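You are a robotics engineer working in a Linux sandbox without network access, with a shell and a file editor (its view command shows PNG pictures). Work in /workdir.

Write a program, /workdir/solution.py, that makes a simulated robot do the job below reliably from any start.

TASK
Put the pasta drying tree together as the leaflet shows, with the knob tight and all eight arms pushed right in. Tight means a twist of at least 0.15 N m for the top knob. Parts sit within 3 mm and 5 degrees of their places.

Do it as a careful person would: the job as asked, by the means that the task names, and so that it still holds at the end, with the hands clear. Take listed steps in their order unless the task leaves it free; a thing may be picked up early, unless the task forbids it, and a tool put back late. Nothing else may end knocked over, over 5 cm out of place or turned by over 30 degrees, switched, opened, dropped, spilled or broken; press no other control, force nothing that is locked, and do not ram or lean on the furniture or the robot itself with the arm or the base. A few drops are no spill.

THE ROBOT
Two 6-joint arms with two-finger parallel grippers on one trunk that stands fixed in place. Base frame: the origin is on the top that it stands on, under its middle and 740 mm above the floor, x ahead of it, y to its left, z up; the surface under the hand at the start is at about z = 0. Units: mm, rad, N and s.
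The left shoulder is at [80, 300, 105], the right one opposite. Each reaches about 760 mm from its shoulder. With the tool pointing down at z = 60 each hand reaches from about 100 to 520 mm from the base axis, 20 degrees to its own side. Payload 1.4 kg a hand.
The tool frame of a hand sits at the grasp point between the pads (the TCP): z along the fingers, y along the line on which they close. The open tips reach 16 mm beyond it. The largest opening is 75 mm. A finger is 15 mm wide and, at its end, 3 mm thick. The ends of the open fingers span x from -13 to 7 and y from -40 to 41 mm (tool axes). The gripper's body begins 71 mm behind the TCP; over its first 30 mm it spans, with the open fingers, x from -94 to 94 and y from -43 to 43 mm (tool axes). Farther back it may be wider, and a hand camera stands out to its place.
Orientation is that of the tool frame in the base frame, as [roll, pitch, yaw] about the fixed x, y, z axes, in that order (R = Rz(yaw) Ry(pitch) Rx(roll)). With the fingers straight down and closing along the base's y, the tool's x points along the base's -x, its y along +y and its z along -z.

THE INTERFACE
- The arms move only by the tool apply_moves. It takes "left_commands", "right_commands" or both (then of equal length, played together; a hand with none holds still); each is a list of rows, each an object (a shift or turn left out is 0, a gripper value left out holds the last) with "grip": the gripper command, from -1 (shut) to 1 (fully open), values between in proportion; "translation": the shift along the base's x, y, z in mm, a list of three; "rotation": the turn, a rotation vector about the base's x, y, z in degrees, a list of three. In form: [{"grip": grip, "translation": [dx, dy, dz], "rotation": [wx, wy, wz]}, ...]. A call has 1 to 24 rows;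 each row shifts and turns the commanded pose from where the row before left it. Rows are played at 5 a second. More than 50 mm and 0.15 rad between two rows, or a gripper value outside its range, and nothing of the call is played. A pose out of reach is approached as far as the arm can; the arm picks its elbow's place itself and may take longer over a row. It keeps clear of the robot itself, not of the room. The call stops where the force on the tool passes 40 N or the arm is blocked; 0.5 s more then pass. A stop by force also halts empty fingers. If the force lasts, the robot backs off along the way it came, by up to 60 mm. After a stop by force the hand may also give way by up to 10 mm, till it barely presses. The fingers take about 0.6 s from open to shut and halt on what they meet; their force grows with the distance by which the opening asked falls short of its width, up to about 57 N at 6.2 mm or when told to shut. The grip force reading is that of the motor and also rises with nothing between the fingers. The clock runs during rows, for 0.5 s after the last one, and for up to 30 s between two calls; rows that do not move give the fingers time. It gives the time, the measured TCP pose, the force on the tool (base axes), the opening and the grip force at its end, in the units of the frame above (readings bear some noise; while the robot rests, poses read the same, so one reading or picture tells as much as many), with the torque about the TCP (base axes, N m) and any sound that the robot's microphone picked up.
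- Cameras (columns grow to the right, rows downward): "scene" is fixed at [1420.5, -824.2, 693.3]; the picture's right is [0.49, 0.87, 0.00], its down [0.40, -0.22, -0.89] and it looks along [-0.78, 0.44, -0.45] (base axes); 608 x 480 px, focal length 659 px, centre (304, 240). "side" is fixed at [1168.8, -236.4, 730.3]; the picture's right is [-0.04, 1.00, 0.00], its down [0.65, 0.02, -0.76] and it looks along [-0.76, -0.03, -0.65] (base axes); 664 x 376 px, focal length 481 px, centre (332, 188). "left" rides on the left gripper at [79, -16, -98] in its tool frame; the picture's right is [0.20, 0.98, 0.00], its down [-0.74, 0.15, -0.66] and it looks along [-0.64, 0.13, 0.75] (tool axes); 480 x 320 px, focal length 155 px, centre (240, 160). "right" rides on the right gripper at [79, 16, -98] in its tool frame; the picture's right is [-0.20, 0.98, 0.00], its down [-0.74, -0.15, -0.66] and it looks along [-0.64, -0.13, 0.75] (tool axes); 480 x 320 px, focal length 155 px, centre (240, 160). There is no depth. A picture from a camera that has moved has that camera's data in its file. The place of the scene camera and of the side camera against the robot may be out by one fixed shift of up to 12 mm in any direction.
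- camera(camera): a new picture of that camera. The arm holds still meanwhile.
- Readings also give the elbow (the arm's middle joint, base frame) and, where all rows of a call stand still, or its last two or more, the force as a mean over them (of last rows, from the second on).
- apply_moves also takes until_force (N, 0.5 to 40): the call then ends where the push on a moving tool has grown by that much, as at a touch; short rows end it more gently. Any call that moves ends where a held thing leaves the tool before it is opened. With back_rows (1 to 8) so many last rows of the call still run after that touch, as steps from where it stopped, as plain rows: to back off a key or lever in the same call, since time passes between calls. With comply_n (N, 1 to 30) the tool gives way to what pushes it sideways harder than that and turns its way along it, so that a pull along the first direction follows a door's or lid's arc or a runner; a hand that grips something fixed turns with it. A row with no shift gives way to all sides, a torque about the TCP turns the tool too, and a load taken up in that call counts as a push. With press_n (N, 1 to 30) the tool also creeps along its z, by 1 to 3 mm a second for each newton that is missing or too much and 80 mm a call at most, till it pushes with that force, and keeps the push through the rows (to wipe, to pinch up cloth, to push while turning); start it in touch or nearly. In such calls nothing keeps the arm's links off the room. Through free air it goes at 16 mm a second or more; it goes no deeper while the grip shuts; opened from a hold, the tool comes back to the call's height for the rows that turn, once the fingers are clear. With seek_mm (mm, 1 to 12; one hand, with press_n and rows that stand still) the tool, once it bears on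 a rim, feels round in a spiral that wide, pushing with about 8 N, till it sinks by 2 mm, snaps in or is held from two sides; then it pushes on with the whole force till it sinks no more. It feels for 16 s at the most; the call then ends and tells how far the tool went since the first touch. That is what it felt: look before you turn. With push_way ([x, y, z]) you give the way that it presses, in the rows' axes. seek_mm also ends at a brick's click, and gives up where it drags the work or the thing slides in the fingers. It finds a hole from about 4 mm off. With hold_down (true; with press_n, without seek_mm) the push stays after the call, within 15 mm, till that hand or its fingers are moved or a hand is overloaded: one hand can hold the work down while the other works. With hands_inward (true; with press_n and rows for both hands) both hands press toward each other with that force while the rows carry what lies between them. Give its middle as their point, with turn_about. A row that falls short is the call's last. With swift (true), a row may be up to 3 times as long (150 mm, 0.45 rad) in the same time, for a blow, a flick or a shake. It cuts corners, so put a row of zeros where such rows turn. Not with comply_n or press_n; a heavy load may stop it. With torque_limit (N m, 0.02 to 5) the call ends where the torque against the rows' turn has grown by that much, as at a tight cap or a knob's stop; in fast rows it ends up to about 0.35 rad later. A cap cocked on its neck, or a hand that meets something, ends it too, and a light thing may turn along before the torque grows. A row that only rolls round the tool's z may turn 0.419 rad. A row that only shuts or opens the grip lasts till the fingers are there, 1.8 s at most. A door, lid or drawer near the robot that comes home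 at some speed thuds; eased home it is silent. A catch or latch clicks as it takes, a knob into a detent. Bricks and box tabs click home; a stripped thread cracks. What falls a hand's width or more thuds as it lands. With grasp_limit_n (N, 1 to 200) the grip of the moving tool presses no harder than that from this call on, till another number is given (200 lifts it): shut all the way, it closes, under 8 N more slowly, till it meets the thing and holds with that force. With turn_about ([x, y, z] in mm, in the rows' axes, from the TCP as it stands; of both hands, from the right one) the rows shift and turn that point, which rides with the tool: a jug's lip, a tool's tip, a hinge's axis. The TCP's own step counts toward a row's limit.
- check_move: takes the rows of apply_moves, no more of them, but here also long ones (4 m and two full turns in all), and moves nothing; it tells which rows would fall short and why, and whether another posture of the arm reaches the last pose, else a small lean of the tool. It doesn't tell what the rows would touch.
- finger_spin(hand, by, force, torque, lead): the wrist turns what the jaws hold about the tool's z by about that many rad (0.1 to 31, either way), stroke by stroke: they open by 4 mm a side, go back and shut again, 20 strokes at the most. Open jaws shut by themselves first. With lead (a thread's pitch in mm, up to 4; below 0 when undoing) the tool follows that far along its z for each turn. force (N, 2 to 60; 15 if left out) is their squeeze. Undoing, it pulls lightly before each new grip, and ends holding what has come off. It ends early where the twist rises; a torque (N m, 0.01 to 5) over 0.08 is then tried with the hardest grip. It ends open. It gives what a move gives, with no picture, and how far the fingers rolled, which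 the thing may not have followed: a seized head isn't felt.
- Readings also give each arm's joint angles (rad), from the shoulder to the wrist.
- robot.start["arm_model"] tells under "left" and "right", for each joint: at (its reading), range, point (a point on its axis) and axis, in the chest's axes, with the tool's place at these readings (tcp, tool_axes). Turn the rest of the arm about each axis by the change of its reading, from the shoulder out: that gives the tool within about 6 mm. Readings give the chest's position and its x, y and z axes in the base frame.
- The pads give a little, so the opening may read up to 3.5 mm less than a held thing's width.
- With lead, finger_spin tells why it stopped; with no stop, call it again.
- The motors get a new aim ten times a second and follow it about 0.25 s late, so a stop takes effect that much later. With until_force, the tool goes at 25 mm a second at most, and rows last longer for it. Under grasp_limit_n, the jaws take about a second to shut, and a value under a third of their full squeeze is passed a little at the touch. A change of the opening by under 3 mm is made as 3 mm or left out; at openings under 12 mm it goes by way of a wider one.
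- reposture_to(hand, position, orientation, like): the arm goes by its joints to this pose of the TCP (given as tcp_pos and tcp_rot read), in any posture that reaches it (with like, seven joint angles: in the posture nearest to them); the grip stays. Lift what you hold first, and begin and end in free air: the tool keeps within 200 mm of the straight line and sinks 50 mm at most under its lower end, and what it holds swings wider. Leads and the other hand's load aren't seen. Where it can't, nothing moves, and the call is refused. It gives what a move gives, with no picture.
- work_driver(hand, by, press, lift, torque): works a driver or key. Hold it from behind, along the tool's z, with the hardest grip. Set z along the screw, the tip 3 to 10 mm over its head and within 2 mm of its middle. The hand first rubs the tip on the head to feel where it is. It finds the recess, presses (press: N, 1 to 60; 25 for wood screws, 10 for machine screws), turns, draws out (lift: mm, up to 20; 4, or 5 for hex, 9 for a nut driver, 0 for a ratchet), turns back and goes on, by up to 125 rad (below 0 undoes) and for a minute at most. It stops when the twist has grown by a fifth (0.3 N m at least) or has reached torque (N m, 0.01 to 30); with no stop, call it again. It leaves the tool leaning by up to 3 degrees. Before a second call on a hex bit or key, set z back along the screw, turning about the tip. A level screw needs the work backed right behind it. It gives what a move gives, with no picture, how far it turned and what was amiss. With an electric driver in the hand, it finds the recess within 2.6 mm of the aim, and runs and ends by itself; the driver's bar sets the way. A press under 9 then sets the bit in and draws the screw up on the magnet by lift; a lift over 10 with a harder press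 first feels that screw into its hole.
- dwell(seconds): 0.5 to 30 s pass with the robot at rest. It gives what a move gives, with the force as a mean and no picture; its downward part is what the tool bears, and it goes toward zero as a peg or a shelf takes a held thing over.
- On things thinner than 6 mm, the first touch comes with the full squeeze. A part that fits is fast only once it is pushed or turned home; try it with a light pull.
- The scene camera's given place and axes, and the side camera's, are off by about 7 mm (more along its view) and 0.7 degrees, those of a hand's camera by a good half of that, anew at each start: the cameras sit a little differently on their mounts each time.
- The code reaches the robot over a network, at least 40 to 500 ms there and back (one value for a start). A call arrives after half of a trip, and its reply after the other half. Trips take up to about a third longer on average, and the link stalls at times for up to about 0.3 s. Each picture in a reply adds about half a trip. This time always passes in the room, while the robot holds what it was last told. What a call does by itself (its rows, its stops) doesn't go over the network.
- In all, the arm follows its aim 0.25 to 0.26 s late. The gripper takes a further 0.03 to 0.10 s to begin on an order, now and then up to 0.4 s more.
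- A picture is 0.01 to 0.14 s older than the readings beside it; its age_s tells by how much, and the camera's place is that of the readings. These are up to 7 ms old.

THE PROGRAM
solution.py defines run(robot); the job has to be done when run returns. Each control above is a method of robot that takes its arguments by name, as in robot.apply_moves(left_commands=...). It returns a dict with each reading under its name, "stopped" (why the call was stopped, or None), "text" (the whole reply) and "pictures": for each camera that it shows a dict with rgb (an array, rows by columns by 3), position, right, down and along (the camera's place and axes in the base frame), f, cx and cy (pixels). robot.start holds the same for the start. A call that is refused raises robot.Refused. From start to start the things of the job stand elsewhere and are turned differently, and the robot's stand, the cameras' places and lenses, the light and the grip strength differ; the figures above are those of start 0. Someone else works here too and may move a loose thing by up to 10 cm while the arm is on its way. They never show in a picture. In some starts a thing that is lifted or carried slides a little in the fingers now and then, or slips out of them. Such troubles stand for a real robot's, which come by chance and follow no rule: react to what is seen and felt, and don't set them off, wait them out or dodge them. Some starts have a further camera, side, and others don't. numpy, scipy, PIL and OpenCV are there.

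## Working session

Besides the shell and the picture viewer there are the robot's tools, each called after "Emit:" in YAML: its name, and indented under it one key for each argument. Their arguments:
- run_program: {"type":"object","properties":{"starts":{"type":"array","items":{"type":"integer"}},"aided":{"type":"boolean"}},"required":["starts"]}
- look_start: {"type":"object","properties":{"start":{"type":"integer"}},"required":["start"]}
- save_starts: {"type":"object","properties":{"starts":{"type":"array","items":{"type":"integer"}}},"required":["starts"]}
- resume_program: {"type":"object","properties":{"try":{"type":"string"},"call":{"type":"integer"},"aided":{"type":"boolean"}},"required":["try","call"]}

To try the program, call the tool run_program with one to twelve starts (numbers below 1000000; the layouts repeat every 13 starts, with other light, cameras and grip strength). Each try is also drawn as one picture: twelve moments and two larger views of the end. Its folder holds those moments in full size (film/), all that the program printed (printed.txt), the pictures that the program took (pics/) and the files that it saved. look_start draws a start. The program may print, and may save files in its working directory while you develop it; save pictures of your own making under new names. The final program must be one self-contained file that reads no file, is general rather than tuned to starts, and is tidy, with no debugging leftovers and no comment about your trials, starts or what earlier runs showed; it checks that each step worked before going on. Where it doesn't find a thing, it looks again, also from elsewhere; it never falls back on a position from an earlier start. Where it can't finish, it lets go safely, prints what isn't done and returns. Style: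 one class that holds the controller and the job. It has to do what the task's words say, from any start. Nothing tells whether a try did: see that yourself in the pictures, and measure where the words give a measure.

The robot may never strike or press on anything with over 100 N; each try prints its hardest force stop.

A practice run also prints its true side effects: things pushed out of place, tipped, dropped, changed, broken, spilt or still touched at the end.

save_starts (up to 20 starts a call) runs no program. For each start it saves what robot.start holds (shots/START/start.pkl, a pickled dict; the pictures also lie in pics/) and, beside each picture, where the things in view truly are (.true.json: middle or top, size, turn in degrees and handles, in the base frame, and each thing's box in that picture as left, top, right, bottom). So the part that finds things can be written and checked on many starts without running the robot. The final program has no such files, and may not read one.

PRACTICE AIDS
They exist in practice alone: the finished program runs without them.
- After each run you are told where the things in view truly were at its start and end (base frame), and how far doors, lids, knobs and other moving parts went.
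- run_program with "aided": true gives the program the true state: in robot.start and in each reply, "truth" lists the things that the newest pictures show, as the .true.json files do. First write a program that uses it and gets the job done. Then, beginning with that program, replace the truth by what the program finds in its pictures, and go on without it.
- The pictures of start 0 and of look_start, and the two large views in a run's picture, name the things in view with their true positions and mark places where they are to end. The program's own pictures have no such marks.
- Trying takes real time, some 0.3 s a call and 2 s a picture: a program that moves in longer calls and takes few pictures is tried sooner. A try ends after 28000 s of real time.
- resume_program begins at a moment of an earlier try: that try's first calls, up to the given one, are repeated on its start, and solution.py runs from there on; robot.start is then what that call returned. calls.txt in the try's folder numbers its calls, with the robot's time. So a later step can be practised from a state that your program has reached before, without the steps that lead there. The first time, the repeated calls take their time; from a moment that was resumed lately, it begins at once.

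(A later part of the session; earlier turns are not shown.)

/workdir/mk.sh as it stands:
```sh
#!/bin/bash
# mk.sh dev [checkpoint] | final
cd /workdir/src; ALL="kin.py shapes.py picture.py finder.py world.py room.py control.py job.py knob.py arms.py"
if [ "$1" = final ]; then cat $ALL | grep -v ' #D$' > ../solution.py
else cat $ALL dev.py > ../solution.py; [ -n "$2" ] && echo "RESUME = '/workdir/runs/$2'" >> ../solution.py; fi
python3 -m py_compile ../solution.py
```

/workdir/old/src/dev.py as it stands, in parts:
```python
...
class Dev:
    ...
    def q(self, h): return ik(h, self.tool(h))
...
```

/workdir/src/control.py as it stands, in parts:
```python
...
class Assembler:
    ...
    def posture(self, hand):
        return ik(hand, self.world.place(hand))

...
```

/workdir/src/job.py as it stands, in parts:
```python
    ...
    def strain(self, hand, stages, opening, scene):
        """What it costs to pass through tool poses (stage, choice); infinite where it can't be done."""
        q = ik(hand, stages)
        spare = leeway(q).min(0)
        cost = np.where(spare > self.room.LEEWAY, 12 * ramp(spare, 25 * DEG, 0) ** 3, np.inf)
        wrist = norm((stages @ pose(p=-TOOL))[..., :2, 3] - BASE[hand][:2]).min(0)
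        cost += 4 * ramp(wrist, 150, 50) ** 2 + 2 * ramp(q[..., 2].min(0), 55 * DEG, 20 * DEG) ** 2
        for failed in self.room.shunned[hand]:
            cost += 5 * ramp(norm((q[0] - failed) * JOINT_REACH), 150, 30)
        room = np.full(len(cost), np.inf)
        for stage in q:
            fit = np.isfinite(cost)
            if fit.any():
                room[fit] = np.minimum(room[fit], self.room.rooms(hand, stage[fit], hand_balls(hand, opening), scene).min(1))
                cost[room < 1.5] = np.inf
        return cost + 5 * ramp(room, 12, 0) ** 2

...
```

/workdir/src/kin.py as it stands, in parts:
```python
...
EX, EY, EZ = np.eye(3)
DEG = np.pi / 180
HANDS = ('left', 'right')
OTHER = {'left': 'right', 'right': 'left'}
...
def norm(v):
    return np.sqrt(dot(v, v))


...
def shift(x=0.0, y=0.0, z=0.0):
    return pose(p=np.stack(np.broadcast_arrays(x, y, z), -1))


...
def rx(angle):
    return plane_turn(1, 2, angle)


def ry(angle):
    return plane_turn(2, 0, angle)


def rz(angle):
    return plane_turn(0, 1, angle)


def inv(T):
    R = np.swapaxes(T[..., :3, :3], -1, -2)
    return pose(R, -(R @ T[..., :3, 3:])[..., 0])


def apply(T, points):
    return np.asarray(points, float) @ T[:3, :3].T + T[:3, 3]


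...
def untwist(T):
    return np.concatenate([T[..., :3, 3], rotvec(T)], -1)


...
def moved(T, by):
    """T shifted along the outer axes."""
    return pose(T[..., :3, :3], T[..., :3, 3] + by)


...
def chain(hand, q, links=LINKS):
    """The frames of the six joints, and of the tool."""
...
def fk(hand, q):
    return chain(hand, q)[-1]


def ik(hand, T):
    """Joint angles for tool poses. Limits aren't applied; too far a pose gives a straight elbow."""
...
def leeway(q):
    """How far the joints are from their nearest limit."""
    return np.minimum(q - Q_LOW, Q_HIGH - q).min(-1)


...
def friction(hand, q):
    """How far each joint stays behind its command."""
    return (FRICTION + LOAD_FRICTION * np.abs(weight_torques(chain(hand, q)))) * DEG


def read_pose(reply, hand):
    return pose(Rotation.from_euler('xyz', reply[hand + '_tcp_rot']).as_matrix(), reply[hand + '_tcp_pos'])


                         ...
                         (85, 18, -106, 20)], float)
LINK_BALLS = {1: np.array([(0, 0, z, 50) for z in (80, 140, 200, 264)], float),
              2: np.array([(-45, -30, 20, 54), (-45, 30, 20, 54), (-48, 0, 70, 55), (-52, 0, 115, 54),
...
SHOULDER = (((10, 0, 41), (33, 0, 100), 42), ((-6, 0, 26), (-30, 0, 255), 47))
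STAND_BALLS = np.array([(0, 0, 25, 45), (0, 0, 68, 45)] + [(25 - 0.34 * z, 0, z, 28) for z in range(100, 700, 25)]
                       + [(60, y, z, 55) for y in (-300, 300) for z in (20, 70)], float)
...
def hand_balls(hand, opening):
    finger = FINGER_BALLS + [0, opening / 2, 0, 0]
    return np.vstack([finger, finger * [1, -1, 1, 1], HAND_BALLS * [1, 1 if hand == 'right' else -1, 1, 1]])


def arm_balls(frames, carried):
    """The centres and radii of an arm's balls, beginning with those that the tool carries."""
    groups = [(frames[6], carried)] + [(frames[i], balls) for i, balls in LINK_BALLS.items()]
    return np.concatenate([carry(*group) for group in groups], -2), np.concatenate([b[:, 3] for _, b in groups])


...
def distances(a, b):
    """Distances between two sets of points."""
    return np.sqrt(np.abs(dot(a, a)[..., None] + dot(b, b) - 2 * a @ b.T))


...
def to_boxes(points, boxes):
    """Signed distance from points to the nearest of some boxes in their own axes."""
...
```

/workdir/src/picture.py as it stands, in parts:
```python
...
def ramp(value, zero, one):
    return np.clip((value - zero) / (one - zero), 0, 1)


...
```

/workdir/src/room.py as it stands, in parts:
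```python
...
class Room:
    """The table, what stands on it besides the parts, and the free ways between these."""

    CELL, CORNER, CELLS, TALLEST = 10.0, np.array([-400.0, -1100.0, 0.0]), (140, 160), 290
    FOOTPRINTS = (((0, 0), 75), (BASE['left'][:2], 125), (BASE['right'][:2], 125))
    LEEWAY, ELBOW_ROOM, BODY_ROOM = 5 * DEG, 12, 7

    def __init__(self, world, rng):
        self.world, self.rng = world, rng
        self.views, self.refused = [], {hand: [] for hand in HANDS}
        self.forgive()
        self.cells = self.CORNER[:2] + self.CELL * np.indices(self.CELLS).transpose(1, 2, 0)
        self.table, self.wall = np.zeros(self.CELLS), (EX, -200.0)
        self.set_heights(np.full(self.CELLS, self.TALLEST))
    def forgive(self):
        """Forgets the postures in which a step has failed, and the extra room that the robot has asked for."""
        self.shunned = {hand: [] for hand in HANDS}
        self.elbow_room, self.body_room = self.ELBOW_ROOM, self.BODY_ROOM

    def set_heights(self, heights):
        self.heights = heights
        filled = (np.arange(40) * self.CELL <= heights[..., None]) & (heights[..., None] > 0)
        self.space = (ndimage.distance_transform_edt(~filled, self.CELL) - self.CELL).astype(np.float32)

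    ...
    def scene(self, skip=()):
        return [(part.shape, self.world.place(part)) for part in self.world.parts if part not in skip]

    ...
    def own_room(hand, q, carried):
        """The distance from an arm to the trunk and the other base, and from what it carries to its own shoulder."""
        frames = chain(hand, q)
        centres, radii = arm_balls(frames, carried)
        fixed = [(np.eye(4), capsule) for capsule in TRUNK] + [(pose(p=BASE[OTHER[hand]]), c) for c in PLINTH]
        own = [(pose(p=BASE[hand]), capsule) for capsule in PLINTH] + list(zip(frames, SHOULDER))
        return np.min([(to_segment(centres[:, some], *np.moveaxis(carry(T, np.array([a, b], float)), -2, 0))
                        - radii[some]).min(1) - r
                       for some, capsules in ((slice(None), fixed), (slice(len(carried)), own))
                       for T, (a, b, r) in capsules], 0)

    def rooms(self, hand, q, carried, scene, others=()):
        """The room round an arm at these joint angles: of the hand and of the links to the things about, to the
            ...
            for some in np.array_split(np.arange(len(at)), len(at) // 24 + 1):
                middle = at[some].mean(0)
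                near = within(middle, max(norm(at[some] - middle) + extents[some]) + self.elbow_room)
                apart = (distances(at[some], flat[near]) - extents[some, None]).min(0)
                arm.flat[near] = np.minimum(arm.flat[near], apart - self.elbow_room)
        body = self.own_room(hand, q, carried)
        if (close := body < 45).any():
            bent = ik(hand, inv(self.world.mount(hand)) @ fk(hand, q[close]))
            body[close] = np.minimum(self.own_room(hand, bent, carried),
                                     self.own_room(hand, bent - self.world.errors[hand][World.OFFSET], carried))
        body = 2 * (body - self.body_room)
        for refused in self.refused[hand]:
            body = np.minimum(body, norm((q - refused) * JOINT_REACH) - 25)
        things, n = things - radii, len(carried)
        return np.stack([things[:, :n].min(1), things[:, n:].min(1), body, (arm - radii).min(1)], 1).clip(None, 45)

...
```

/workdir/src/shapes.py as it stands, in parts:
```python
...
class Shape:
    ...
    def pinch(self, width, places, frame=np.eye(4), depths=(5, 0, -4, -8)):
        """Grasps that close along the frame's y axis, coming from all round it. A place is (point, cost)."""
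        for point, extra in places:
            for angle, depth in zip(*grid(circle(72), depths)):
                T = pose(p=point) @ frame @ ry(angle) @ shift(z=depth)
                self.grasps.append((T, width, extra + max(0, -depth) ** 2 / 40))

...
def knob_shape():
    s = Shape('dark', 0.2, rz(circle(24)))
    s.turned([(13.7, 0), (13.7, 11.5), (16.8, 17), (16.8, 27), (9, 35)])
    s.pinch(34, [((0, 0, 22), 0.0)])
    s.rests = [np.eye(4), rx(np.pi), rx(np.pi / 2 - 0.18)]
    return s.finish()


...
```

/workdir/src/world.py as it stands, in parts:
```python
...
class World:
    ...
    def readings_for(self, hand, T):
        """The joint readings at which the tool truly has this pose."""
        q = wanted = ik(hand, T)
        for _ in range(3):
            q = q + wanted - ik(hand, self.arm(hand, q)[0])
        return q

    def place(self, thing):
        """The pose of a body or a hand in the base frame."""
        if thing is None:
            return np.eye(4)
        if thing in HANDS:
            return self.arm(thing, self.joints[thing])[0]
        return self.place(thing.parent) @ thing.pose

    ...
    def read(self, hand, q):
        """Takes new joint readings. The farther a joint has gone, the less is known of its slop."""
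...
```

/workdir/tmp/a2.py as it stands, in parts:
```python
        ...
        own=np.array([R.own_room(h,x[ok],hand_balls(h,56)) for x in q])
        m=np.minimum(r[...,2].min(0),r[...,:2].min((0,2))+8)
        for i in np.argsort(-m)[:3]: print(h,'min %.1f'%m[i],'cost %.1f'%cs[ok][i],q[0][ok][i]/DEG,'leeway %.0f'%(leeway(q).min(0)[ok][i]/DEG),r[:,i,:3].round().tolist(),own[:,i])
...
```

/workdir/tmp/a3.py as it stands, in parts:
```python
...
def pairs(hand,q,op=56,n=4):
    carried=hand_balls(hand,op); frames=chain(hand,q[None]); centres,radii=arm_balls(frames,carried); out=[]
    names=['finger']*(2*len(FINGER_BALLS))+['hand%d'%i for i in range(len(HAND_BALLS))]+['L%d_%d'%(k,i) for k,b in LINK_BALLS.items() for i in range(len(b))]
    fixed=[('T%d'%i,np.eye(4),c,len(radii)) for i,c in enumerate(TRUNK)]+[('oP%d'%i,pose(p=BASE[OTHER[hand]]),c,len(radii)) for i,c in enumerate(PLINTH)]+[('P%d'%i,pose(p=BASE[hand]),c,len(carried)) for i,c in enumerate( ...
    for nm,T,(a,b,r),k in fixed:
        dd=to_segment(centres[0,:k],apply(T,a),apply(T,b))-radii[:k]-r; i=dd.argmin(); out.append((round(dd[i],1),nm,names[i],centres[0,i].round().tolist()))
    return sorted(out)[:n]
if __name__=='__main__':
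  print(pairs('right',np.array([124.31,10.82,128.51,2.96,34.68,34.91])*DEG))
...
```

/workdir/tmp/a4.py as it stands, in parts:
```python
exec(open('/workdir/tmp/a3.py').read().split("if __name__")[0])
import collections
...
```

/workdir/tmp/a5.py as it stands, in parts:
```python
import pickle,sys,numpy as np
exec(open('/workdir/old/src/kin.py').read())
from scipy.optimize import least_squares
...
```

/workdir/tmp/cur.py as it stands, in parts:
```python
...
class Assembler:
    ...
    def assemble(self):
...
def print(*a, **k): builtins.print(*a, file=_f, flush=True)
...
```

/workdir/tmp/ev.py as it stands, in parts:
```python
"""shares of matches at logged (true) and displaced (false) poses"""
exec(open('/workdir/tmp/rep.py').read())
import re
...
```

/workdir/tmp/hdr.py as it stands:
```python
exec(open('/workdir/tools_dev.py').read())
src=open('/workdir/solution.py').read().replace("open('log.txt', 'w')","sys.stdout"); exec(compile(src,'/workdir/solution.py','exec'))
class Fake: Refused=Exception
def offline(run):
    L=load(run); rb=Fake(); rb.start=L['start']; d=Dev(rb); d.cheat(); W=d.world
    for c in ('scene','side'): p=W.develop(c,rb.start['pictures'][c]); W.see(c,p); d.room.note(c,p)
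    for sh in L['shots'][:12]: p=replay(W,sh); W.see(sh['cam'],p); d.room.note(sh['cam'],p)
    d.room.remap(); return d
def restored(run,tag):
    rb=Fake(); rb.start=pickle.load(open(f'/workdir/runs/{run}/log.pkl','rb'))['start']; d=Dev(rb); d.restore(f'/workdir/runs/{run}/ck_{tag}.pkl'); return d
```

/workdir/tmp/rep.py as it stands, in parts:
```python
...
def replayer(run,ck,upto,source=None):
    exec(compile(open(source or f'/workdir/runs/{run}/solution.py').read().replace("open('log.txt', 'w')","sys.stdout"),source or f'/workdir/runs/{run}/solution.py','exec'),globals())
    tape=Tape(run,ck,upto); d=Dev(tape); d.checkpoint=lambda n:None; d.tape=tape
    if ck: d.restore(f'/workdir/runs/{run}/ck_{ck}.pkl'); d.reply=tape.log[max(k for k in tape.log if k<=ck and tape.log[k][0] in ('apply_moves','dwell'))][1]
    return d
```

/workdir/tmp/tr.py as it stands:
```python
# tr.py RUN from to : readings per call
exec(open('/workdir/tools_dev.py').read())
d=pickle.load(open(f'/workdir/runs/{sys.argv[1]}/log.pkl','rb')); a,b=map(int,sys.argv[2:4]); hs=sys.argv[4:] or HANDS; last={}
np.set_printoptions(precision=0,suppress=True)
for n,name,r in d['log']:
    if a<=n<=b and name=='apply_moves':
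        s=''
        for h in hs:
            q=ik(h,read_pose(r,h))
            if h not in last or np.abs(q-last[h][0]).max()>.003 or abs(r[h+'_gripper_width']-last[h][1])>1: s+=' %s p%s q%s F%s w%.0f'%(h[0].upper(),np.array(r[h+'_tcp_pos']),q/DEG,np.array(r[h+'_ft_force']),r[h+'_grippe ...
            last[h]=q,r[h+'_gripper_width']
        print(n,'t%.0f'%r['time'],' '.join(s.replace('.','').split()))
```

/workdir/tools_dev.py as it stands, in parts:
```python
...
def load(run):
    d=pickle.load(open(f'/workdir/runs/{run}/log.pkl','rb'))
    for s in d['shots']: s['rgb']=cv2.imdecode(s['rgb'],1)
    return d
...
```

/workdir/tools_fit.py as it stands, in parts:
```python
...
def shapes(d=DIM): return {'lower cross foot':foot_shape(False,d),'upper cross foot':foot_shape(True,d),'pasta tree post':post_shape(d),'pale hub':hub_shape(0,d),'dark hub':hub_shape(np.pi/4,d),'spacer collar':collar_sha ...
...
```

```bash
cd /workdir && python3 - <<'EOF'
def sub(path, old, new, count=1):
    s=open(path).read()
    assert old in s, (path, old)
    open(path,'w').write(s.replace(old,new,count))
s=open('src/kin.py').read()
a=s.index('TRUNK = '); b=s.index('STAND_BALLS')
s=s[:a]+'''TRUNK = (((0, 0, 35), (0, 0, 37), 56), ((0, 0, 62), (0, 0, 82), 40), ((27, 0, 22), (-211, 0, 699), 26))
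PLINTH = (((0, 0, 21), (5, 0, 100), 57), ((0, -72, 45), (0, 72, 45), 47))
SHOULDER = (((0, 0, 48), (31, 0, 100), 45), ((-10, 0, 25), (-63, 0, 247), 56))
'''+s[b:]
open('src/kin.py','w').write(s)
sub('src/room.py',"                        - radii[some]).min(1) - r","                        - 0.8 * radii[some]).min(1) - r")
sub('src/room.py',"np.minimum(self.own_room(hand, bent, carried),","np.minimum(self.own_room(hand, bent, carried) + 5,")
sub('src/room.py',"5 * DEG, 12, 7","5 * DEG, 12, 5")
EOF
./mk.sh dev; sed -i 's|/2+7|/2+5|; s|r\[...,:2\].min((0,2))+8|r[...,:2].min((0,2))+4|' tmp/a2.py; ./py tmp/a2.py | cut -c1-200
```

```text
034_start1 knob at [  1.55 199.2   -0.09] [ 0. -0.  1.] [('left', array([-6.55,  5.13,  2.83,  0.4 , -0.32,  0.07]), array([-0.21,  0.67, -1.32, -1.92, -0.23,  1.04])), ('right', array([ 3.94,  0.48, 
left min -8.2 cost 1.6 [-134.59  -26.11  146.41   59.68    0.03   41.61] leeway 13 [[14.0, 4.0, -7.0], [40.0, 4.0, -4.0], [40.0, 4.0, -8.0]] [6.15 9.93 7.34]
left min -8.5 cost 0.0 [-134.59  -24.88  148.88   55.98    0.03   41.61] leeway 13 [[1.0, 4.0, -7.0], [40.0, 4.0, -7.0], [40.0, 4.0, -8.0]] [7.52 8.09 5.9 ]
left min -8.6 cost 0.4 [-134.59  -25.76  147.18   58.56    0.03   41.61] leeway 13 [[10.0, 4.0, -7.0], [40.0, 4.0, -5.0], [40.0, 4.0, -9.0]] [7.2  9.07 6.81]
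right min -12.3 cost 1.6 [ 93.98  26.04 104.27   5.65 -10.45 -10.57] leeway 54 [[-0.0, 5.0, -12.0], [2.0, 23.0, -12.0], [19.0, 5.0, -8.0]] [-15.75  -7.85 -11.46]
right min -12.4 cost 1.6 [ 94.45  28.58  97.49  14.82  -9.19 -11.07] leeway 53 [[11.0, -0.0, -12.0], [4.0, 15.0, -7.0], [21.0, -0.0, -8.0]] [-15.81  -3.85 -11.31]
right min -12.6 cost 0.0 [ 93.54  54.04  49.7   69.49 -24.16 -73.8 ] leeway 4 [[0.0, 0.0, -12.0], [45.0, 22.0, -13.0], [40.0, 1.0, 4.0]] [-14.56 -15.05   1.29]
034_start11 knob at [-99.76  52.69   0.18] [0. 0. 1.] [('left', array([ 1.19,  3.07, -2.64,  0.22, -0.71, -0.01]), array([ 0.22, -0.02, -0.58,  1.12,  0.58, -1.34])), ('right', array([-2.31, -2.26,  0
left min 14.2 cost 1.6 [-132.24  -20.11  156.08   -2.74  -20.44  -18.2 ] leeway 8 [[10.0, 14.0, 22.0], [21.0, 19.0, 28.0], [19.0, 14.0, 19.0]] [23.76 46.13 21.55]
left min 13.6 cost 1.6 [-124.38  -22.66  158.31   -5.66   -3.25   -2.72] leeway 14 [[10.0, 45.0, 18.0], [37.0, 45.0, 21.0], [24.0, 45.0, 14.0]] [20.5  21.85 16.41]
left min 13.3 cost 1.6 [-130.6   -17.71  151.23    4.32  -17.71  -18.6 ] leeway 11 [[12.0, 12.0, 22.0], [21.0, 15.0, 28.0], [17.0, 12.0, 13.0]] [23.22 44.88 16.2 ]
right min 8.9 cost 1.6 [126.67   8.42 128.64   6.63  36.96  39.31] leeway 14 [[11.0, 6.0, 9.0], [28.0, 17.0, 13.0], [15.0, 17.0, 13.0]] [12.67 12.16  9.4 ]
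right min 7.4 cost 0.4 [126.24   9.11 128.57   5.74  36.7   38.87] leeway 15 [[8.0, 6.0, 7.0], [26.0, 16.0, 13.0], [15.0, 18.0, 15.0]] [11.75 12.19 11.22]
right min 6.8 cost 1.6 [124.84   9.46 124.39  13.46  32.73  40.14] leeway 17 [[12.0, 3.0, 9.0], [21.0, 10.0, 9.0], [16.0, 9.0, 9.0]] [13.06  7.97 13.02]
[[ 1.85  4.41 -0.1  45.  ]] [8.96] [4.86] [124.31  10.82 128.51   2.96  34.68  34.91]
```

```bash
cd /workdir && cat > tmp/a5.py <<'EOF'
exec(open('/workdir/tmp/a3.py').read().split("if __name__")[0].replace("-radii[:k]-r","-0.8*radii[:k]-r"))
d=restored('034_start1',315); R=d.room; R.forgive(); R.refused={h:[] for h in HANDS}; W=d.world; knob=W.part['knob']; P=np.array([1,196,0.])
rng=np.random.default_rng(0); n=60000
for op,tilt in ((56,0),(46,0),(46,20),(46,35)):
  T=moved(rz(rng.uniform(0,6.3,n))@rx(rng.uniform(-1,1,n)*tilt*DEG)@ry(np.pi-rng.uniform(-1.3,1.3,n)),P+22*EZ)@shift(z=rng.uniform(-10,5,n))
  for h in HANDS:
    st=np.array([T,T@shift(z=-58)]); q=ik(h,st); ok=leeway(q).min(0)>6*DEG; q=q[:,ok]
    own=np.array([R.own_room(h,x,hand_balls(h,op)) for x in q]).min(0); top=np.argsort(-own)[:1500]
    th=np.array([R.rooms(h,x[top],hand_balls(h,op),R.scene([knob]))[:,:2].min(1) for x in q]).min(0)
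    for nm,m in (('own',own[top]),('all',np.minimum(own[top],th+5))):
      i=top[m.argmax()]; print(op,tilt,h,nm,'%.1f'%m.max(),(q[0,i]/DEG).round(),[x[:3] for x in pairs(h,q[0,i],op,3)])
print([(p.name,W.place(p)[:3,3].round().tolist()) for p in W.parts if norm(W.place(p)[:3,3]-P)<260])
EOF
./py tmp/a5.py | cut -c1-210
```

```text
56 0 left own 12.4 [-139.   14.  130.   69.  -10.   15.] [(12.4, 'S1', 'hand19'), (18.3, 'P1', 'finger'), (30.3, 'S0', 'hand19')]
56 0 left all 9.1 [-139.  -19.  145.   58.   -4.   39.] [(9.4, 'P1', 'finger'), (11.0, 'S1', 'hand19'), (14.8, 'S0', 'finger')]
56 0 right own 2.2 [99. 50. 54. 65. 19. 61.] [(2.2, 'oP0', 'finger'), (2.2, 'oP1', 'finger'), (9.0, 'T2', 'L2_2')]
56 0 right all -13.2 [ 90.  23. 119. -17. -22. -14.] [(-13.2, 'oP1', 'finger'), (9.5, 'T0', 'hand19'), (23.2, 'T2', 'hand19')]
46 0 left own 11.9 [-138.   16.  130.   68.  -10.   14.] [(11.9, 'S1', 'hand19'), (17.2, 'P1', 'finger'), (29.2, 'S0', 'hand19')]
46 0 left all 9.0 [-138.  -20.  145.   60.   -3.   39.] [(9.0, 'P1', 'finger'), (12.6, 'S1', 'hand19'), (15.8, 'S0', 'finger')]
46 0 right own 1.4 [100.  51.  53.  67.  21.  67.] [(1.8, 'oP0', 'finger'), (3.2, 'oP1', 'finger'), (5.5, 'T2', 'L2_2')]
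46 0 right all -8.4 [ 93.  24. 111.  -3. -15. -13.] [(-8.4, 'oP1', 'finger'), (-3.0, 'T0', 'hand19'), (16.5, 'T2', 'hand19')]
46 20 left own 19.4 [-128.   10.  130.   68.    1.   27.] [(19.4, 'P1', 'finger'), (20.2, 'S1', 'hand19'), (34.0, 'S0', 'hand19')]
46 20 left all 7.5 [-137.  -21.  145.   60.   -2.   41.] [(8.2, 'P1', 'finger'), (14.5, 'S0', 'finger'), (15.9, 'S1', 'hand19')]
46 20 right own 15.0 [  98.   38.   77.   52.  -10. -109.] [(15.0, 'oP1', 'finger'), (17.9, 'T2', 'L2_3'), (36.0, 'oP0', 'hand19')]
46 20 right all 5.2 [  94.   41.   72.   57.  -23. -109.] [(6.3, 'oP1', 'finger'), (33.5, 'oP0', 'finger'), (39.4, 'T2', 'L2_3')]
46 35 left own 17.8 [-127.   11.  130.   68.    1.   25.] [(17.8, 'S1', 'hand19'), (20.8, 'P1', 'finger'), (31.8, 'S0', 'hand19')]
46 35 left all 7.7 [-138.  -20.  144.   61.   -3.   42.] [(7.7, 'P1', 'finger'), (14.6, 'S0', 'finger'), (19.3, 'S1', 'hand19')]
46 35 right own 15.1 [  98.   44.   66.   63.   -9. -110.] [(15.1, 'T2', 'L2_3'), (15.7, 'oP1', 'finger'), (25.6, 'oP0', 'hand19')]
46 35 right all 4.1 [  94.   40.   72.   57.  -22. -108.] [(6.6, 'oP1', 'finger'), (34.2, 'oP0', 'finger'), (38.3, 'T2', 'L2_3')]
[('knob', [2.0, 199.0, -0.0]), ('rack', [111.0, 112.0, 0.0]), ('dowel', [75.0, 145.0, 19.0]), ('dowel', [99.0, 123.0, 18.0]), ('dowel', [122.0, 101.0, 18.0]), ('dowel', [146.0, 79.0, 18.0])]
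```

```bash
cd /workdir && cat > tmp/a6.py <<'EOF'
exec(open('/workdir/tmp/a3.py').read().split("if __name__")[0].replace("-radii[:k]-r","-0.8*radii[:k]-r"))
d=restored('034_start1',315); R=d.room; R.forgive(); R.refused={h:[] for h in HANDS}; W=d.world; knob=W.part['knob']; P=W.place(knob)[:3,3]
rng=np.random.default_rng(0); n=60000
for clear in (0,1):
 if clear: R.set_heights(R.heights*(norm(R.cells-P[:2])>220))
 for op,tilt in ((56,0),(46,0),(46,20)):
  T=moved(rz(rng.uniform(0,6.3,n))@rx(rng.uniform(-1,1,n)*tilt*DEG)@ry(np.pi-rng.uniform(-1.3,1.3,n)),P+22*EZ)@shift(z=rng.uniform(-10,5,n))
  for h in HANDS:
    st=np.array([T,T@shift(z=-58)]); q=ik(h,st); ok=leeway(q).min(0)>6*DEG; q=q[:,ok]
    own=np.array([R.own_room(h,x,hand_balls(h,op)) for x in q]).min(0); top=np.argsort(-own)[:1500]
    r=np.array([R.rooms(h,x[top],hand_balls(h,op),R.scene([knob])) for x in q]).min(0); r[:,2]=r[:,2]/2+5
    for nm,m in (('own',r[:,2]),('all',np.minimum(r[:,2],r[:,:2].min(1)+5))):
      i=top[m.argmax()]; print(clear,op,tilt,h,nm,'%.1f'%m.max(),(q[0,i]/DEG).round(),r[m.argmax(),:3].round(), 'tool z',T[ok][i][:3,2])
EOF
./py tmp/a6.py | cut -c1-210
```

```text
0 56 0 left own 2.2 [-139.   12.  131.   68.   -9.   15.] [ -9. -55.   2.] tool z [ 0.49  0.21 -0.85]
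0 56 0 left all -1.8 [-139.  -15.  143.   60.   -5.   31.] [10. -3. -2.] tool z [ 0.16  0.03 -0.99]
0 56 0 right own 0.8 [99. 51. 53. 66. 19. 60.] [  4. -39.   1.] tool z [ 0.3   0.23 -0.93]
0 56 0 right all -11.8 [ 91.  23. 120. -21. -20. -12.] [-15.  32. -12.] tool z [-0.35  0.79 -0.5 ]
0 46 0 left own 2.2 [-137.   16.  130.   69.   -8.   12.] [-19. -56.   2.] tool z [ 0.5   0.28 -0.82]
0 46 0 left all -2.7 [-139.  -15.  143.   59.   -5.   31.] [ 7. -5. -3.] tool z [ 0.17  0.03 -0.99]
0 46 0 right own 0.1 [99. 52. 50. 68. 20. 64.] [ 13. -39.   0.] tool z [ 0.31  0.2  -0.93]
0 46 0 right all -7.2 [ 93.  25. 106.   4. -15. -14.] [-5. 13. -7.] tool z [-0.29  0.67 -0.69]
0 46 20 left own 6.1 [-123.    3.  134.   66.    6.   30.] [-40. -61.   6.] tool z [ 0.13  0.38 -0.92]
0 46 20 left all -0.7 [-100.  -22.  145.   62.   24.   51.] [ 1. -2. -1.] tool z [-0.38  0.16 -0.91]
0 46 20 right own 16.5 [  98.   39.   76.   52.  -10. -109.] [-13. -28.  16.] tool z [-0.21  0.19 -0.96]
0 46 20 right all 6.3 [  94.   42.   70.   58.  -23. -109.] [4. 2. 6.] tool z [-0.39  0.13 -0.91]
1 56 0 left own 2.9 [-140.   11.  131.   69.   -9.   15.] [ 10. -43.   3.] tool z [ 0.48  0.2  -0.85]
1 56 0 left all -1.5 [-140.  -13.  141.   62.   -6.   29.] [13. 13. -1.] tool z [ 0.2   0.04 -0.98]
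1 56 0 right own 0.8 [99. 50. 54. 64. 20. 60.] [12. -3.  1.] tool z [ 0.31  0.24 -0.92]
1 56 0 right all 0.8 [99. 50. 54. 64. 20. 60.] [12. -3.  1.] tool z [ 0.31  0.24 -0.92]
1 46 0 left own 2.3 [-137.   16.  130.   69.   -9.   12.] [  3. -35.   2.] tool z [ 0.51  0.27 -0.82]
1 46 0 left all -2.7 [-138.  -15.  144.   59.   -5.   31.] [ 6. 25. -3.] tool z [ 0.15  0.03 -0.99]
1 46 0 right own -0.6 [100.  51.  54.  65.  22.  64.] [ 8. -7. -1.] tool z [ 0.34  0.22 -0.91]
1 46 0 right all -0.7 [99. 50. 54. 64. 20. 59.] [13. -3. -1.] tool z [ 0.3   0.24 -0.92]
1 46 20 left own 6.2 [-123.    1.  133.   67.    5.   30.] [  6. -14.   6.] tool z [ 0.12  0.35 -0.93]
1 46 20 left all 4.3 [-126.   -2.  136.   64.    4.   32.] [-0.  2.  4.] tool z [ 0.14  0.3  -0.94]
1 46 20 right own 15.5 [  98.   46.   62.   65.  -10. -108.] [ 9. 11. 15.] tool z [-0.18  0.09 -0.98]
1 46 20 right all 13.7 [  98.   46.   62.   65.  -10. -108.] [ 9. 11. 15.] tool z [-0.18  0.09 -0.98]
```

```bash
cd /workdir && python3 - <<'EOF'
def sub(path, old, new, count=1):
    s=open(path).read()
    assert old in s, (path, old)
    open(path,'w').write(s.replace(old,new,count))
sub('src/shapes.py','''    s.pinch(34, [((0, 0, 22), 0.0)])
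''','''    s.pinch(34, [((0, 0, 22), 0.0)])
    s.pinch(35, [((0, 0, 22), 7.0)], rx(0.29), depths=(0, -6))
''')
sub('src/job.py','''        cost += 4 * ramp(wrist, 150, 50) ** 2 + 2 * ramp(q[..., 2].min(0), 55 * DEG, 20 * DEG) ** 2
''','''        cost += 4 * ramp(wrist, 150, 50) ** 2 + 2 * ramp(q[..., 2].min(0), 55 * DEG, 20 * DEG) ** 2
        cost += 6 * ramp(np.abs(q[..., 4]).max(0), 55 * DEG, 85 * DEG) ** 2
''')
EOF
for x in "0 dark hub 1" "1 post 1" "4 post 1" "7 pale hub 2" "9 knob 5" "10 collar 7"; do set -- $x; s=$1; shift; echo "== $x"; W=125 ./st 034_start$s "fit the $*" | grep -E "MATE|over|pressed|looked|event|FAIL" | grep -v hover | head -14; done
```

```text
== 0 dark hub 1
[318 #119] event left nudged dark hub (0.48, 147) (0.75, 194) [ 0.04 5.25 -1.73 3.28 -0.26 -0.44]
[318 #119] MATE dark hub ['right', 'left'] [-5.76 -7.56 46.43] [ 43.99 7.57 78.49 37.05 -21.41 -13.75]
[324 #121] over [-1.55 1.15 29.2 ] [0.36 0.36 0.21 0.21 0.22 0.34]
[326 #121] pressed 21 (0, 0) [ 0.65 0.6 25.26] [-0.4, -0.4, -0.1]
[328 #123] looked [-0.75 1.36 25.68] True False
[333 #125] pressed 21 (0.8, 0) [ 1.53 0.87 25.42] [0.8, 1.2, -0.3]
[335 #127] looked [ 1.16 0.56 25.65] True False
[340 #129] pressed 21 (-0.8, 0) [ 0. 0.06 25.58] [0.0, 0.5, -0.5]
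[342 #131] looked [-0.75 0.71 25.71] True False
[347 #133] pressed 21 (0, 0.8) [ 0.23 0.85 25.28] [-0.4, -0.3, -1.3]
[349 #135] looked [-0.4 0.33 25.62] True False
[354 #137] pressed 21 (0, -0.8) [ 0.77 -0.31 25.36] [0.3, -0.3, 0.6]
[356 #139] looked [-0.96 -0.38 25.69] True False
[360 #141] FAILURE the dark hub doesn't go in
== 1 post 1
[99 #39] MATE post ['right', 'left'] [ 0.12 -1.46 36.38] [ 55.33 21.81 108.05 43.11 64.62 -98.26]
[109 #41] over [ 0.43 -0.02 32.32] [0.36 0.31 0.25 0.12 0.19 0.19]
[113 #41] pressed 23 (0, 0) [-2.61 0.12 29. ] [0.0, 0.1, -1.0]
[115 #43] looked [-2.15 -0.45 29.21] True True
[122 #45] pressed 23 (0.8, 0) [-0.72 -0.89 27.76] [0.1, 0.0, -1.8]
[124 #47] looked [-1.01 -0.83 28.33] True True
[131 #49] pressed 23 (-0.8, 0) [-1.13 -1.14 27.94] [-0.2, -0.8, -1.0]
[133 #51] looked [-1.07 -1.3 28.46] True True
[140 #53] pressed 23 (0, 0.8) [-0.84 0.19 27.96] [-0.5, -0.3, -1.6]
[142 #55] looked [-1.02 -0.19 28.52] True True
[150 #57] pressed 23 (0, -0.8) [-0.62 -1.69 28.2 ] [-0.9, -1.6, -0.7]
[152 #59] looked [-0.93 -1.56 28.64] True True
[158 #61] FAILURE the post doesn't go in
== 4 post 1
[139 #54] MATE post ['right', 'left'] [-5.67 -2.91 36.7 ] [ 2.19 0.98 140.13 34.33 -65.06 95.1 ]
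[145 #56] over [-1.98 0.84 31.73] [0.33 0.33 0.24 0.18 0.19 0.15]
[147 #56] pressed 23 (0, 0) [ 2.13 -0.35 27.41] [-1.5, 0.7, -1.3]
[149 #58] looked [-0.03 -1.43 27.89] True True
[154 #60] pressed 23 (0.8, 0) [ 5.03 -1.16 28.65] [0.5, 0.0, -1.9]
[156 #62] looked [ 5.06 -1.99 28.65] True True
[161 #64] pressed 23 (-0.8, 0) [ 3.05 -0.41 28.39] [-0.5, 2.3, -0.5]
[163 #66] looked [ 2.52 -1.34 28.65] True True
[168 #68] pressed 23 (0, 0.8) [ 2.17 -1.51 28.52] [-0.1, -0.1, 0.4]
[170 #70] looked [ 1.86 -2.68 28.62] True True
[175 #72] pressed 23 (0, -0.8) [ 2.8 -1.12 28.56] [0.8, -1.4, -1.4]
[177 #74] looked [ 1.91 -2.59 28.55] True True
[181 #76] FAILURE the post doesn't go in
== 7 pale hub 2
[123 #47] event scene found pale hub 0.98 False [ 602.3 -191.81 13. ]
[141 #57] event right nudged pale hub (0.6, 175) (0.84, 174) [ 0.6 3.86 -2.71 -3.39 -0.22 -0.5 ]
[142 #58] MATE pale hub ['right', 'left'] [ 0.56 0.36 107.99] [ 14.81 -10.93 100.77 45.51 -32.8 -29.03]
[148 #60] over [ 0.05 -1.78 87.93] [0.58 0.56 0.31 0.23 0.25 0.82]
[150 #60] pressed 77 (0, 0) [-0.66 -0.04 76.71] [1.0, -0.4, 0.5]
[152 #62] looked [-0.24 -0.31 75.69] True True
[155 #62] pressed -3 (0, 0) [-0.7 22.93 66.09] [-3.5, -1.3, 9.6]
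[157 #64] event left nudged pale hub (0.27, 303) (0.89, 226) [ -0.03 -4.63 -0.08 -12.44 1.94 -1.71]
[157 #64] event left nudged post (0.18, 421) (0.88, 421) [ 0.49 0.07 0.04 -3.32 -0.25 0.63]
[157 #64] looked [ 0.64 1.23 64.41] True True
[158 #64] pressed -6 (0, 0) [-1.91 12.41 67.65] [-3.1, -1.2, 10.3]
[160 #66] event left nudged pale hub (0.31, 302) (0.86, 218) [ 0.02 -5. -2.79 -9.51 2.29 -1.57]
[160 #66] looked [ 0. 0.88 63.87] True True
[161 #66] FAILURE the pale hub doesn't go right down
== 9 knob 5
[381 #138] MATE knob ['right', 'left'] [ 9.29 -3.28 27.27] [ 22.51 -13.63 78.69 73.05 -31.94 -30.48]
[387 #140] over [ 2.68 -1.94 8.76] [0.38 0.3 0.2 0.38 0.43 0.62]
[389 #140] pressed -3 (0, 0) [ 1.74 -3.65 3.88] [-0.8, 0.3, -0.5]
[391 #142] looked [2.34 1.74 3.62] True True
[394 #144] event left nudged pale hub (0.53, 517) (0.85, 502) [ 0.06 4.08 0.02 -0.76 -0.11 -0.17]
[396 #144] pressed -3 (0.8, 0) [ 3.43 -2.37 4.03] [1.4, -0.9, 1.5]
[398 #146] looked [ 2.06 -0.28 3.69] True True
[403 #148] pressed -3 (-0.8, 0) [ 0.84 -1.64 4.01] [-1.0, 1.1, -0.3]
[405 #150] looked [ 0.67 -2.43 3.75] True True
[410 #152] pressed -3 (0, 0.8) [ 1.6 -2.56 4.32] [-1.3, -0.8, -0.9]
[412 #154] looked [ 0.66 -2.1 3.69] True True
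[417 #156] pressed -3 (0, -0.8) [ 0.91 -2.76 4.3 ] [0.7, -0.3, 1.3]
[419 #158] looked [ 0.89 -2.46 3.9 ] True True
[423 #160] FAILURE the knob doesn't go in
== 10 collar 7
[308 #119] event side found collar 0.95 False [112.15 -5.66 15. ]
[330 #129] MATE collar ['left', 'right'] [-0.31 0.65 83.25] [-57.48 10.12 74.89 45.22 2.82 2.05]
[336 #131] over [-0.38 0.95 60.23] [0.38 0.4 0.19 0.31 0.36 0.61]
[338 #131] pressed 51 (0, 0) [-0.66 1.51 55.85] [-0.9, 1.6, -3.5]
[340 #133] looked [-0.68 1.59 56.45] True True
[345 #135] pressed 51 (0.8, 0) [-2.03 1.99 56.65] [-2.1, 2.2, -4.2]
[347 #137] looked [-1.75 -0.04 57.23] True True
[352 #139] pressed 51 (-0.8, 0) [-2.62 1.59 57.33] [-0.5, 1.8, -2.8]
[354 #141] looked [-2.22 5.27 57.93] True True
[359 #143] pressed 51 (0, 0.8) [-1.68 1.53 55.35] [1.4, -1.9, 2.1]
[361 #145] looked [-2.42 0.78 55.6 ] True True
[366 #147] pressed 51 (0, -0.8) [-2.26 0.63 58.82] [0.7, -1.3, 2.0]
[368 #149] looked [-1.39 -0.36 59.35] True True
[372 #151] FAILURE the collar doesn't go in
```

```bash
cd /workdir && W=170 ./st 034_start0 "fit the collar" | grep -vE "event|pressed|looked" | head -24;  for k in "2 1" "2 2" "4 1" "5 1" "8 1" "8 2" "8 5"; do W=190 ./st 034_start9 "push in arm $k" | grep -vE "event|before|PAIR" | head -12 | cut -c1-150; done
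```

```text
[178 #69] STEP fit the collar 1
[178 #69] FETCH collar direct 5.4 left detour inf None
[178 #69] TAKE left collar [ 4.33 4.33 20.14 136.94 56.72 -63.86] [-86.4 38.46 84.05 36.42 -46.09 -62.04]
[186 #70] hover [-0.04 -0.02 0.05 0.09 -0.01 0.08] [0.63 0.71 0.59 0.23 0.22 1.38]
[192 #72] at grasp [-1.91 0.76 0.33 -0.16 -0.11 -0.06]
[196 #73] lifted 33.6 [-4.54 0.15 -0.72 0.01 -0.42 -0.06] [0.68 0.71 0.65 1.05 1.07 0.53]
[196 #73] FAILURE the collar can't be put in its place as it is held
[196 #73] STEP fit the collar 2
[205 #77] FAILURE the collar can't be put in its place as it is held
[205 #77] STEP fit the collar 3
[221 #82] put collar [ 3.13 5.25 -1.14 0.61 -1.32 -0.9 ]
 | 223 check_move None ['left hand would fall short: row 6 (row 6: the arm would meet the other arm; short by 16.0 mm and 0.035 rad; no clear posture reaches the last po
 | 224 check_move None ['left hand would fall short: row 6 (row 6: the arm would meet the other arm; short by 16.0 mm and 0.035 rad; no clear posture reaches the last po
 | 225 check_move None ['left hand would fall short: row 6 (row 6: the arm would meet the other arm; short by 16.0 mm and 0.035 rad; no clear posture reaches the last po
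[226 #83] FETCH collar direct 2.4 right detour inf None
[226 #83] TAKE right collar [ 3.46 2. 15. 23.51 -87.76 23.51] [ 22.06 10.31 117.43 52.25 0. 4.67]
[232 #84] hover [ 0.04 -0. -0.01 0. -0. -0.11] [0.44 0.39 0.37 0.41 0.26 0.13]
[235 #85] at grasp [-0.07 -1.16 0.12 0.23 0.05 -0.02]
[238 #86] lifted 35.0 [-0.23 0.01 -0.43 0. -0.6 -0.09] [0.63 0.49 0.44 0.41 0.47 0.53]
[248 #93] FAILURE the post isn't where it was
[248 #93] STEP fit the collar 4
[263 #100] MATE collar ['right', 'left'] [-0.23 0.83 76.65] [ 63.81 -3.27 124.22 -31.06 40.18 -0.01]
[271 #102] over [-1.9 1.22 61.98] [0.39 0.46 0.26 0.22 0.22 0.64]
[286 #108] SEATED collar True [ 0.13 0.66 0.84 -0.29 0.24 0.06] [([352.0, 57.0, 251.0], 30.0, 180)]
[683 #219] STEP push in arm 2 1
[683 #219] FETCH dowel direct 6.4 right detour inf None
[683 #219] TAKE right dowel [ 2.06 7.7 0.7 84.35 64.72 -77.29] [ 64.21 23.41 102.28 38.76 3.21 -96.16]
[689 #220] hover [-0.01 -0.01 0.02 -0.02 -0.01 -0.01] [0.22 0.38 0.27 0.13 0.16 0.25]
[692 #221] at grasp [ 0.77 10.79 13.69 -0.78 0.31 0.41]
[694 #221] FAILURE the dowel has moved
[694 #221] STEP push in arm 2 2
[702 #225] FETCH dowel direct 7.1 right detour inf None
[702 #225] TAKE right dowel [ 2.04 7.61 1.39 64.34 -83.85 53.99] [53.51 25.33 97.44 39.93 5.17 73.57]
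[706 #226] hover [-0.36 -0.53 -0.2 -0.11 0.16 -0.14] [0.26 0.51 0.46 0.29 0.22 0.48]
[709 #227] at grasp [ 0.34 -10.13 14.35 1.46 -0.32 0.79]
[711 #227] FAILURE the dowel has moved
[816 #271] STEP push in arm 4 1
[816 #271] FETCH dowel direct 6.1 right detour inf None
[816 #271] TAKE right dowel [ 0. 7.25 3.38 87.26 87.26 -55.59] [-77.37 38.21 84.18 59.06 -24.99 86.67]
[819 #272] hover [-0. 0.03 0.01 -0. 0. -0.01] [0.19 0.45 0.29 0.13 0.16 0.28]
[822 #273] at grasp [-0.1 1.38 3.47 0.68 0.43 -0.02]
[826 #274] lifted 11.5 [-1.34 0.13 1.18 -0.07 0.09 0.1 ] [0.25 0.89 0.6 1. 0.26 0.53]
[832 #277] PLANT right ('pale hub', 2) ['right', 'left'] [ 4.82 5.01 -26.59] [-22.63 -30.62 130.53 38.56 -52.72 61.79]
[849 #285] pushed [ 0. 0.81 -2.26] given 5.9 True True TRUE -0.2 tilt 90
[853 #287] pushed [-1.94 2.28 -2.07] given 8.6 True True TRUE -0.7 tilt 88
[857 #289] pushed [-0.55 2.31 -2.21] given 10.0 True True TRUE -0.8 tilt 87
[861 #291] pushed [-0.59 2.59 -2.23] given 11.6 True True TRUE 0.2 tilt 87
[865 #293] pushed [-0.42 2.31 -2.28] given 11.9 True True TRUE -0.5 tilt 87
[928 #324] STEP push in arm 5 1
[928 #324] FETCH dowel direct 6.0 left detour inf None
[928 #324] TAKE left dowel [ 0. 4. 0. 69.29 -69.29 69.29] [-31.41 21.73 102.44 55.99 -0.15 -12.4 ]
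[932 #325] hover [ 0.09 0.05 0.01 0. -0. 0.01] [0.24 0.41 0.34 0.1 0.22 0.24]
[935 #326] at grasp [-1.13 0.51 -2.42 -0.11 -0.32 0.1 ]
[938 #327] lifted 11.4 [-0.48 -0.37 -2.46 0.04 0.06 0.21] [0.24 0.79 0.35 0.83 0.26 0.53]
 | 941 check_move None ['left hand would fall short: row 4, 5, 6 (row 4: the arm would meet the other arm; short by 25.0 mm and 0.122 rad; no clear po
 | 942 check_move None ['left hand would fall short: row 5, 6, 7, 8 (row 5: the arm would meet the other arm; short by 4.0 mm and 0.017 rad; no clear 
 | 943 check_move None ['left hand would fall short: row 5, 6, 7, 8 (row 5: the arm would meet the other arm; short by 3.0 mm and 0.017 rad; no clear 
 | 944 check_move None ['left hand would fall short: row 5, 6, 7, 8 (row 5: the arm would meet the other arm; short by 3.0 mm and 0.017 rad; no clear 
[944 #327] FAILURE there is no free way for the left arm
[1101 #390] STEP push in arm 8 1
[1101 #390] FETCH dowel direct inf left detour 25.7 (8.3, 'right', array([107.75, 116.83, 6. ]))
[1101 #390] TAKE right dowel [ -3.11 11.59 0. 80.19 -61.53 80.19] [-52.67 20.74 103.75 41.59 5.53 -68.91]
[1105 #391] hover [ 0.02 0.02 0. -0. -0. 0.01] [0.24 0.47 0.35 0.13 0.16 0.26]
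[1108 #392] at grasp [ 0.89 0.94 4.42 -0.55 0.46 0.47]
[1112 #393] lifted 10.9 [-0.3 -0.11 3.17 0.04 0.79 0.15] [0.36 0.77 0.37 0.93 0.42 0.52]
[1122 #394] put dowel [ 7.34 16.43 1.68 0.76 0.72 1.25]
[1126 #395] FETCH dowel direct 12.4 left detour inf None
[1126 #395] TAKE left dowel [ -3.11 11.59 25. 58.11 75.74 -58.11] [-55.41 -7.85 137.03 50.83 0.01 -53.14]
[1132 #396] hover [ 0.2 -0.28 0.06 -0. -0. 0.04] [0.33 0.5 0.81 0.15 0.24 0.13]
[1135 #397] at grasp [-0.58 -0.42 -0.91 0.02 -0.02 0.02]
[1138 #398] lifted 11.5 [-1.34 -0.29 -1.7 0.11 0.31 0.02] [0.32 0.62 1.05 0.71 0.36 0.52]
[1144 #398] STEP push in arm 8 2
 | 1156 check_move None ['left hand would fall short: row 2, 3 (row 2: the arm would meet the other arm; short by 6.0 mm and 0.0 rad; no clear posture
 | 1157 check_move None ['left hand would fall short: row 5, 6 (row 5: the arm would meet the other arm; short by 14.0 mm and 0.017 rad; no clear post
 | 1158 check_move None ['left hand would fall short: row 5, 6 (row 5: the arm would meet the other arm; short by 14.0 mm and 0.017 rad; no clear post
 | 1159 check_move None ['left hand would fall short: row 5, 6 (row 5: the arm would meet the other arm; short by 14.0 mm and 0.017 rad; no clear post
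[1159 #402] FAILURE there is no free way for the left arm
[1185 #410] STEP push in arm 8 5
 | 1196 check_move None ['left hand would fall short: row 1, 2, 3, 4 (row 1: the arm would meet the other arm; short by 10.0 mm and 0.017 rad; no clea
 | 1197 check_move None ['left hand would fall short: row 4, 5, 6, 7 (row 4: the arm would meet the other arm; short by 33.0 mm and 0.105 rad; no clea
 | 1198 check_move None ['left hand would fall short: row 4, 5, 6, 7 (row 4: the arm would meet the other arm; short by 33.0 mm and 0.105 rad; no clea
 | 1199 check_move None ['left hand would fall short: row 4, 5, 6, 7 (row 4: the arm would meet the other arm; short by 33.0 mm and 0.105 rad; no clea
[1199 #414] FAILURE there is no free way for the left arm
```

```bash
cd /workdir && sed -i 's/for z in (80, 140, 200, 264)\], float),/for z in (20, 80, 140, 200, 264)], float),/' src/kin.py && ./mk.sh dev && cat > tmp/a7.py <<'EOF'
exec(open('/workdir/tmp/hdr.py').read())
B0,F0=pickle.load(open('/workdir/tmp/selfd.pkl','rb'))
def cross(h,q,qo):
    c,r=arm_balls(chain(h,q),hand_balls(h,75)); co,ro=arm_balls(chain(OTHER[h],qo),hand_balls(OTHER[h],75)); D=distances(c,co)-r[:,None]-ro; return D.min(),np.unravel_index(D.argmin(),D.shape)
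x=[cross(b[0],b[1],b[2]) for b in B0 if 'other' in b[3]]; print(len(x),np.percentile([a for a,_ in x],[1,10,50,90,95,99]).round())
L=pickle.load(open('/workdir/runs/034_start9/log.pkl','rb')); log={k:r for k,n,r in L['log']}
for ck,calls in ((683,(691,)),(694,(708,)),(1101,(1121,1122))):
    d=restored('034_start9',ck); d.room.forgive(); W=d.world
    for c in calls:
        r=log[c]
        if 'left_tcp_pos' not in r: continue
        for h in HANDS: W.joints[h]=ik(h,read_pose(r,h))
        h='right'; q=d.posture(h); cen,rad=arm_balls(chain(h,q),hand_balls(h,24))
        near=sorted((round((to_boxes(apply(inv(W.place(p)),cen),p.shape.boxes)-rad).min()),p.name,int((to_boxes(apply(inv(W.place(p)),cen),p.shape.boxes)-rad).argmin())-len(rad)) for p in W.parts)[:4]
        print(c,q/DEG,r[h+'_ft_force'],d.room.rooms(h,q[None],hand_balls(h,24),[],[W.arm_balls('left')]),near)
EOF
./py tmp/a7.py; ./py tmp/tr.py 034_start9 689 692 right | cut -c1-200;  ./py tmp/tr.py 034_start9 1118 1123 right | cut -c1-200
```

```text
1446 [-24. -13.  -1.   8.  11.  14.]
691 [ 64.04  22.93  99.22  41.54   2.71 -96.63] [-1.7, 0.9, 8.8] [[21.94 45.   45.   45.  ]] [(-2, 'dowel', -79), (6, 'dowel', -57), (19, 'rack', -79), (35, 'dowel', -57)]
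708 [53.76 24.29 95.31 42.    4.53 72.76] [-0.2, -0.4, 8.6] [[21.95 45.   45.   45.  ]] [(-2, 'dowel', -55), (7, 'dowel', -77), (11, 'dark hub', -6), (15, 'knob', -6)]
1122 [ 88.64  36.    77.18  65.52  -1.43 -89.27] [-0.4, 1.9, 2.3] [[19.46 45.   45.    5.65]] [(20, 'dowel', -13), (37, 'dowel', -7), (87, 'dowel', -16), (113, 'rack', -16)]
690 t1451 R p[291 69 54] q[ 64 22 97 45 1 -98] F[0 0 2] w24
691 t1453 R p[296 73 43] q[ 64 23 98 42 1 -98] F[-2 1 9] w24
1119 t2317 R p[112 118 64] q[ 88 35 71 74 -3 -91] F[ 0 -4 -0] w11
1122 t2319 R p[112 130 40] q[ 88 36 77 66 -3 -91] F[-0 2 2] w11
1123 t2320 R p[112 128 35] q[ 88 36 78 65 -2 -91] F[1 0 1] w24
```

```bash
cd /workdir && cat > tmp/a8.py <<'EOF'
exec(open('/workdir/tmp/rep.py').read())
import io,contextlib
def go(run,ck,a,b,h):
    d=replayer(run,ck,b); orig=d.play; out=[]; of=d.follow; last={}
    def follow(hand,path,pace=42.): last['w']=d.world.readings_for(hand,fk(hand,path[-1])); last['T']=fk(hand,path[-1]); return of(hand,path,pace)
    def play(hand,commands):
        orig(hand,commands)
        if hand==h and d.robot.n>=a:
            q=d.world.joints[h]; w=last['w']
            out.append('%d rows %d\n  wanted-read %s  cmd-read %s\n  sag %s fric %s\n  tool err %s'%(d.robot.n,len(commands),(w-q)/DEG,(commands[-1]-q)/DEG,d.sag[h]/DEG,friction(h,q)/DEG,untwist(inv(last['T'])@d.world.place(h))*U))
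    d.play=play; d.follow=follow; d.say=lambda *a:None
    try: d.assemble()
    except Stop: pass
    builtins.print('\n'.join(out))
go('034_start9',683,687,691,'right')
go('034_start9',1101,1116,1122,'right')
EOF
./py tmp/a8.py | grep -v "  | "
```

```text
688 rows 29
  wanted-read [ 0.3  -1.45  3.04 -2.6   0.96  0.96]  cmd-read [ 0.6  -0.35  3.81 -1.6   1.63  0.4 ]
  sag [-0.01  0.01 -0.01  0.01 -0.   -0.01] fric [0.32 1.09 1.07 0.83 0.67 0.55]
  tool err [-1.86 -5.31 -1.52 -0.88 -1.09 -0.75]
690 rows 7
  wanted-read [-0.09 -1.16  2.71 -1.72  0.82  0.43]  cmd-read [ 0.04 -0.04  3.47 -2.39  1.4   0.68]
  sag [-0.01  0.01 -0.01  0.01 -0.   -0.01] fric [0.32 1.12 1.07 0.83 0.67 0.55]
  tool err [-2.2  -7.95 -1.77 -0.08 -0.86 -0.54]
691 rows 6
  wanted-read [ 0.01  0.51  2.94 -2.62  0.41  0.19]  cmd-read [-0.42  0.65  4.69 -4.29  1.91  1.16]
  sag [-0.11 -0.99  0.99 -0.99  0.83  0.43] fric [0.32 1.13 1.06 0.84 0.67 0.55]
  tool err [  0.43 -10.68 -13.62   0.87  -0.33  -0.17]
1119 rows 37
  wanted-read [ 0.7  -1.9   3.   -2.76  1.2   1.34]  cmd-read [ 0.98 -0.61  3.64 -1.94  0.63  0.83]
  sag [-0.03  0.12 -0.09 -0.03  0.08  0.04] fric [0.32 1.22 1.05 0.71 0.66 0.55]
  tool err [ 2.02 -0.76  1.27 -1.73 -1.19 -0.35]
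1122 rows 8
  wanted-read [ 0.68 -0.45  4.43 -2.67  0.93  1.14]  cmd-read [ 0.96 -1.43  5.06 -3.26  1.7   1.73]
  sag [-0.03  0.12 -0.09 -0.03  0.08  0.04] fric [0.32 1.23 1.05 0.72 0.66 0.55]
  tool err [  1.84 -10.98 -15.49   1.25  -0.92  -0.51]
```

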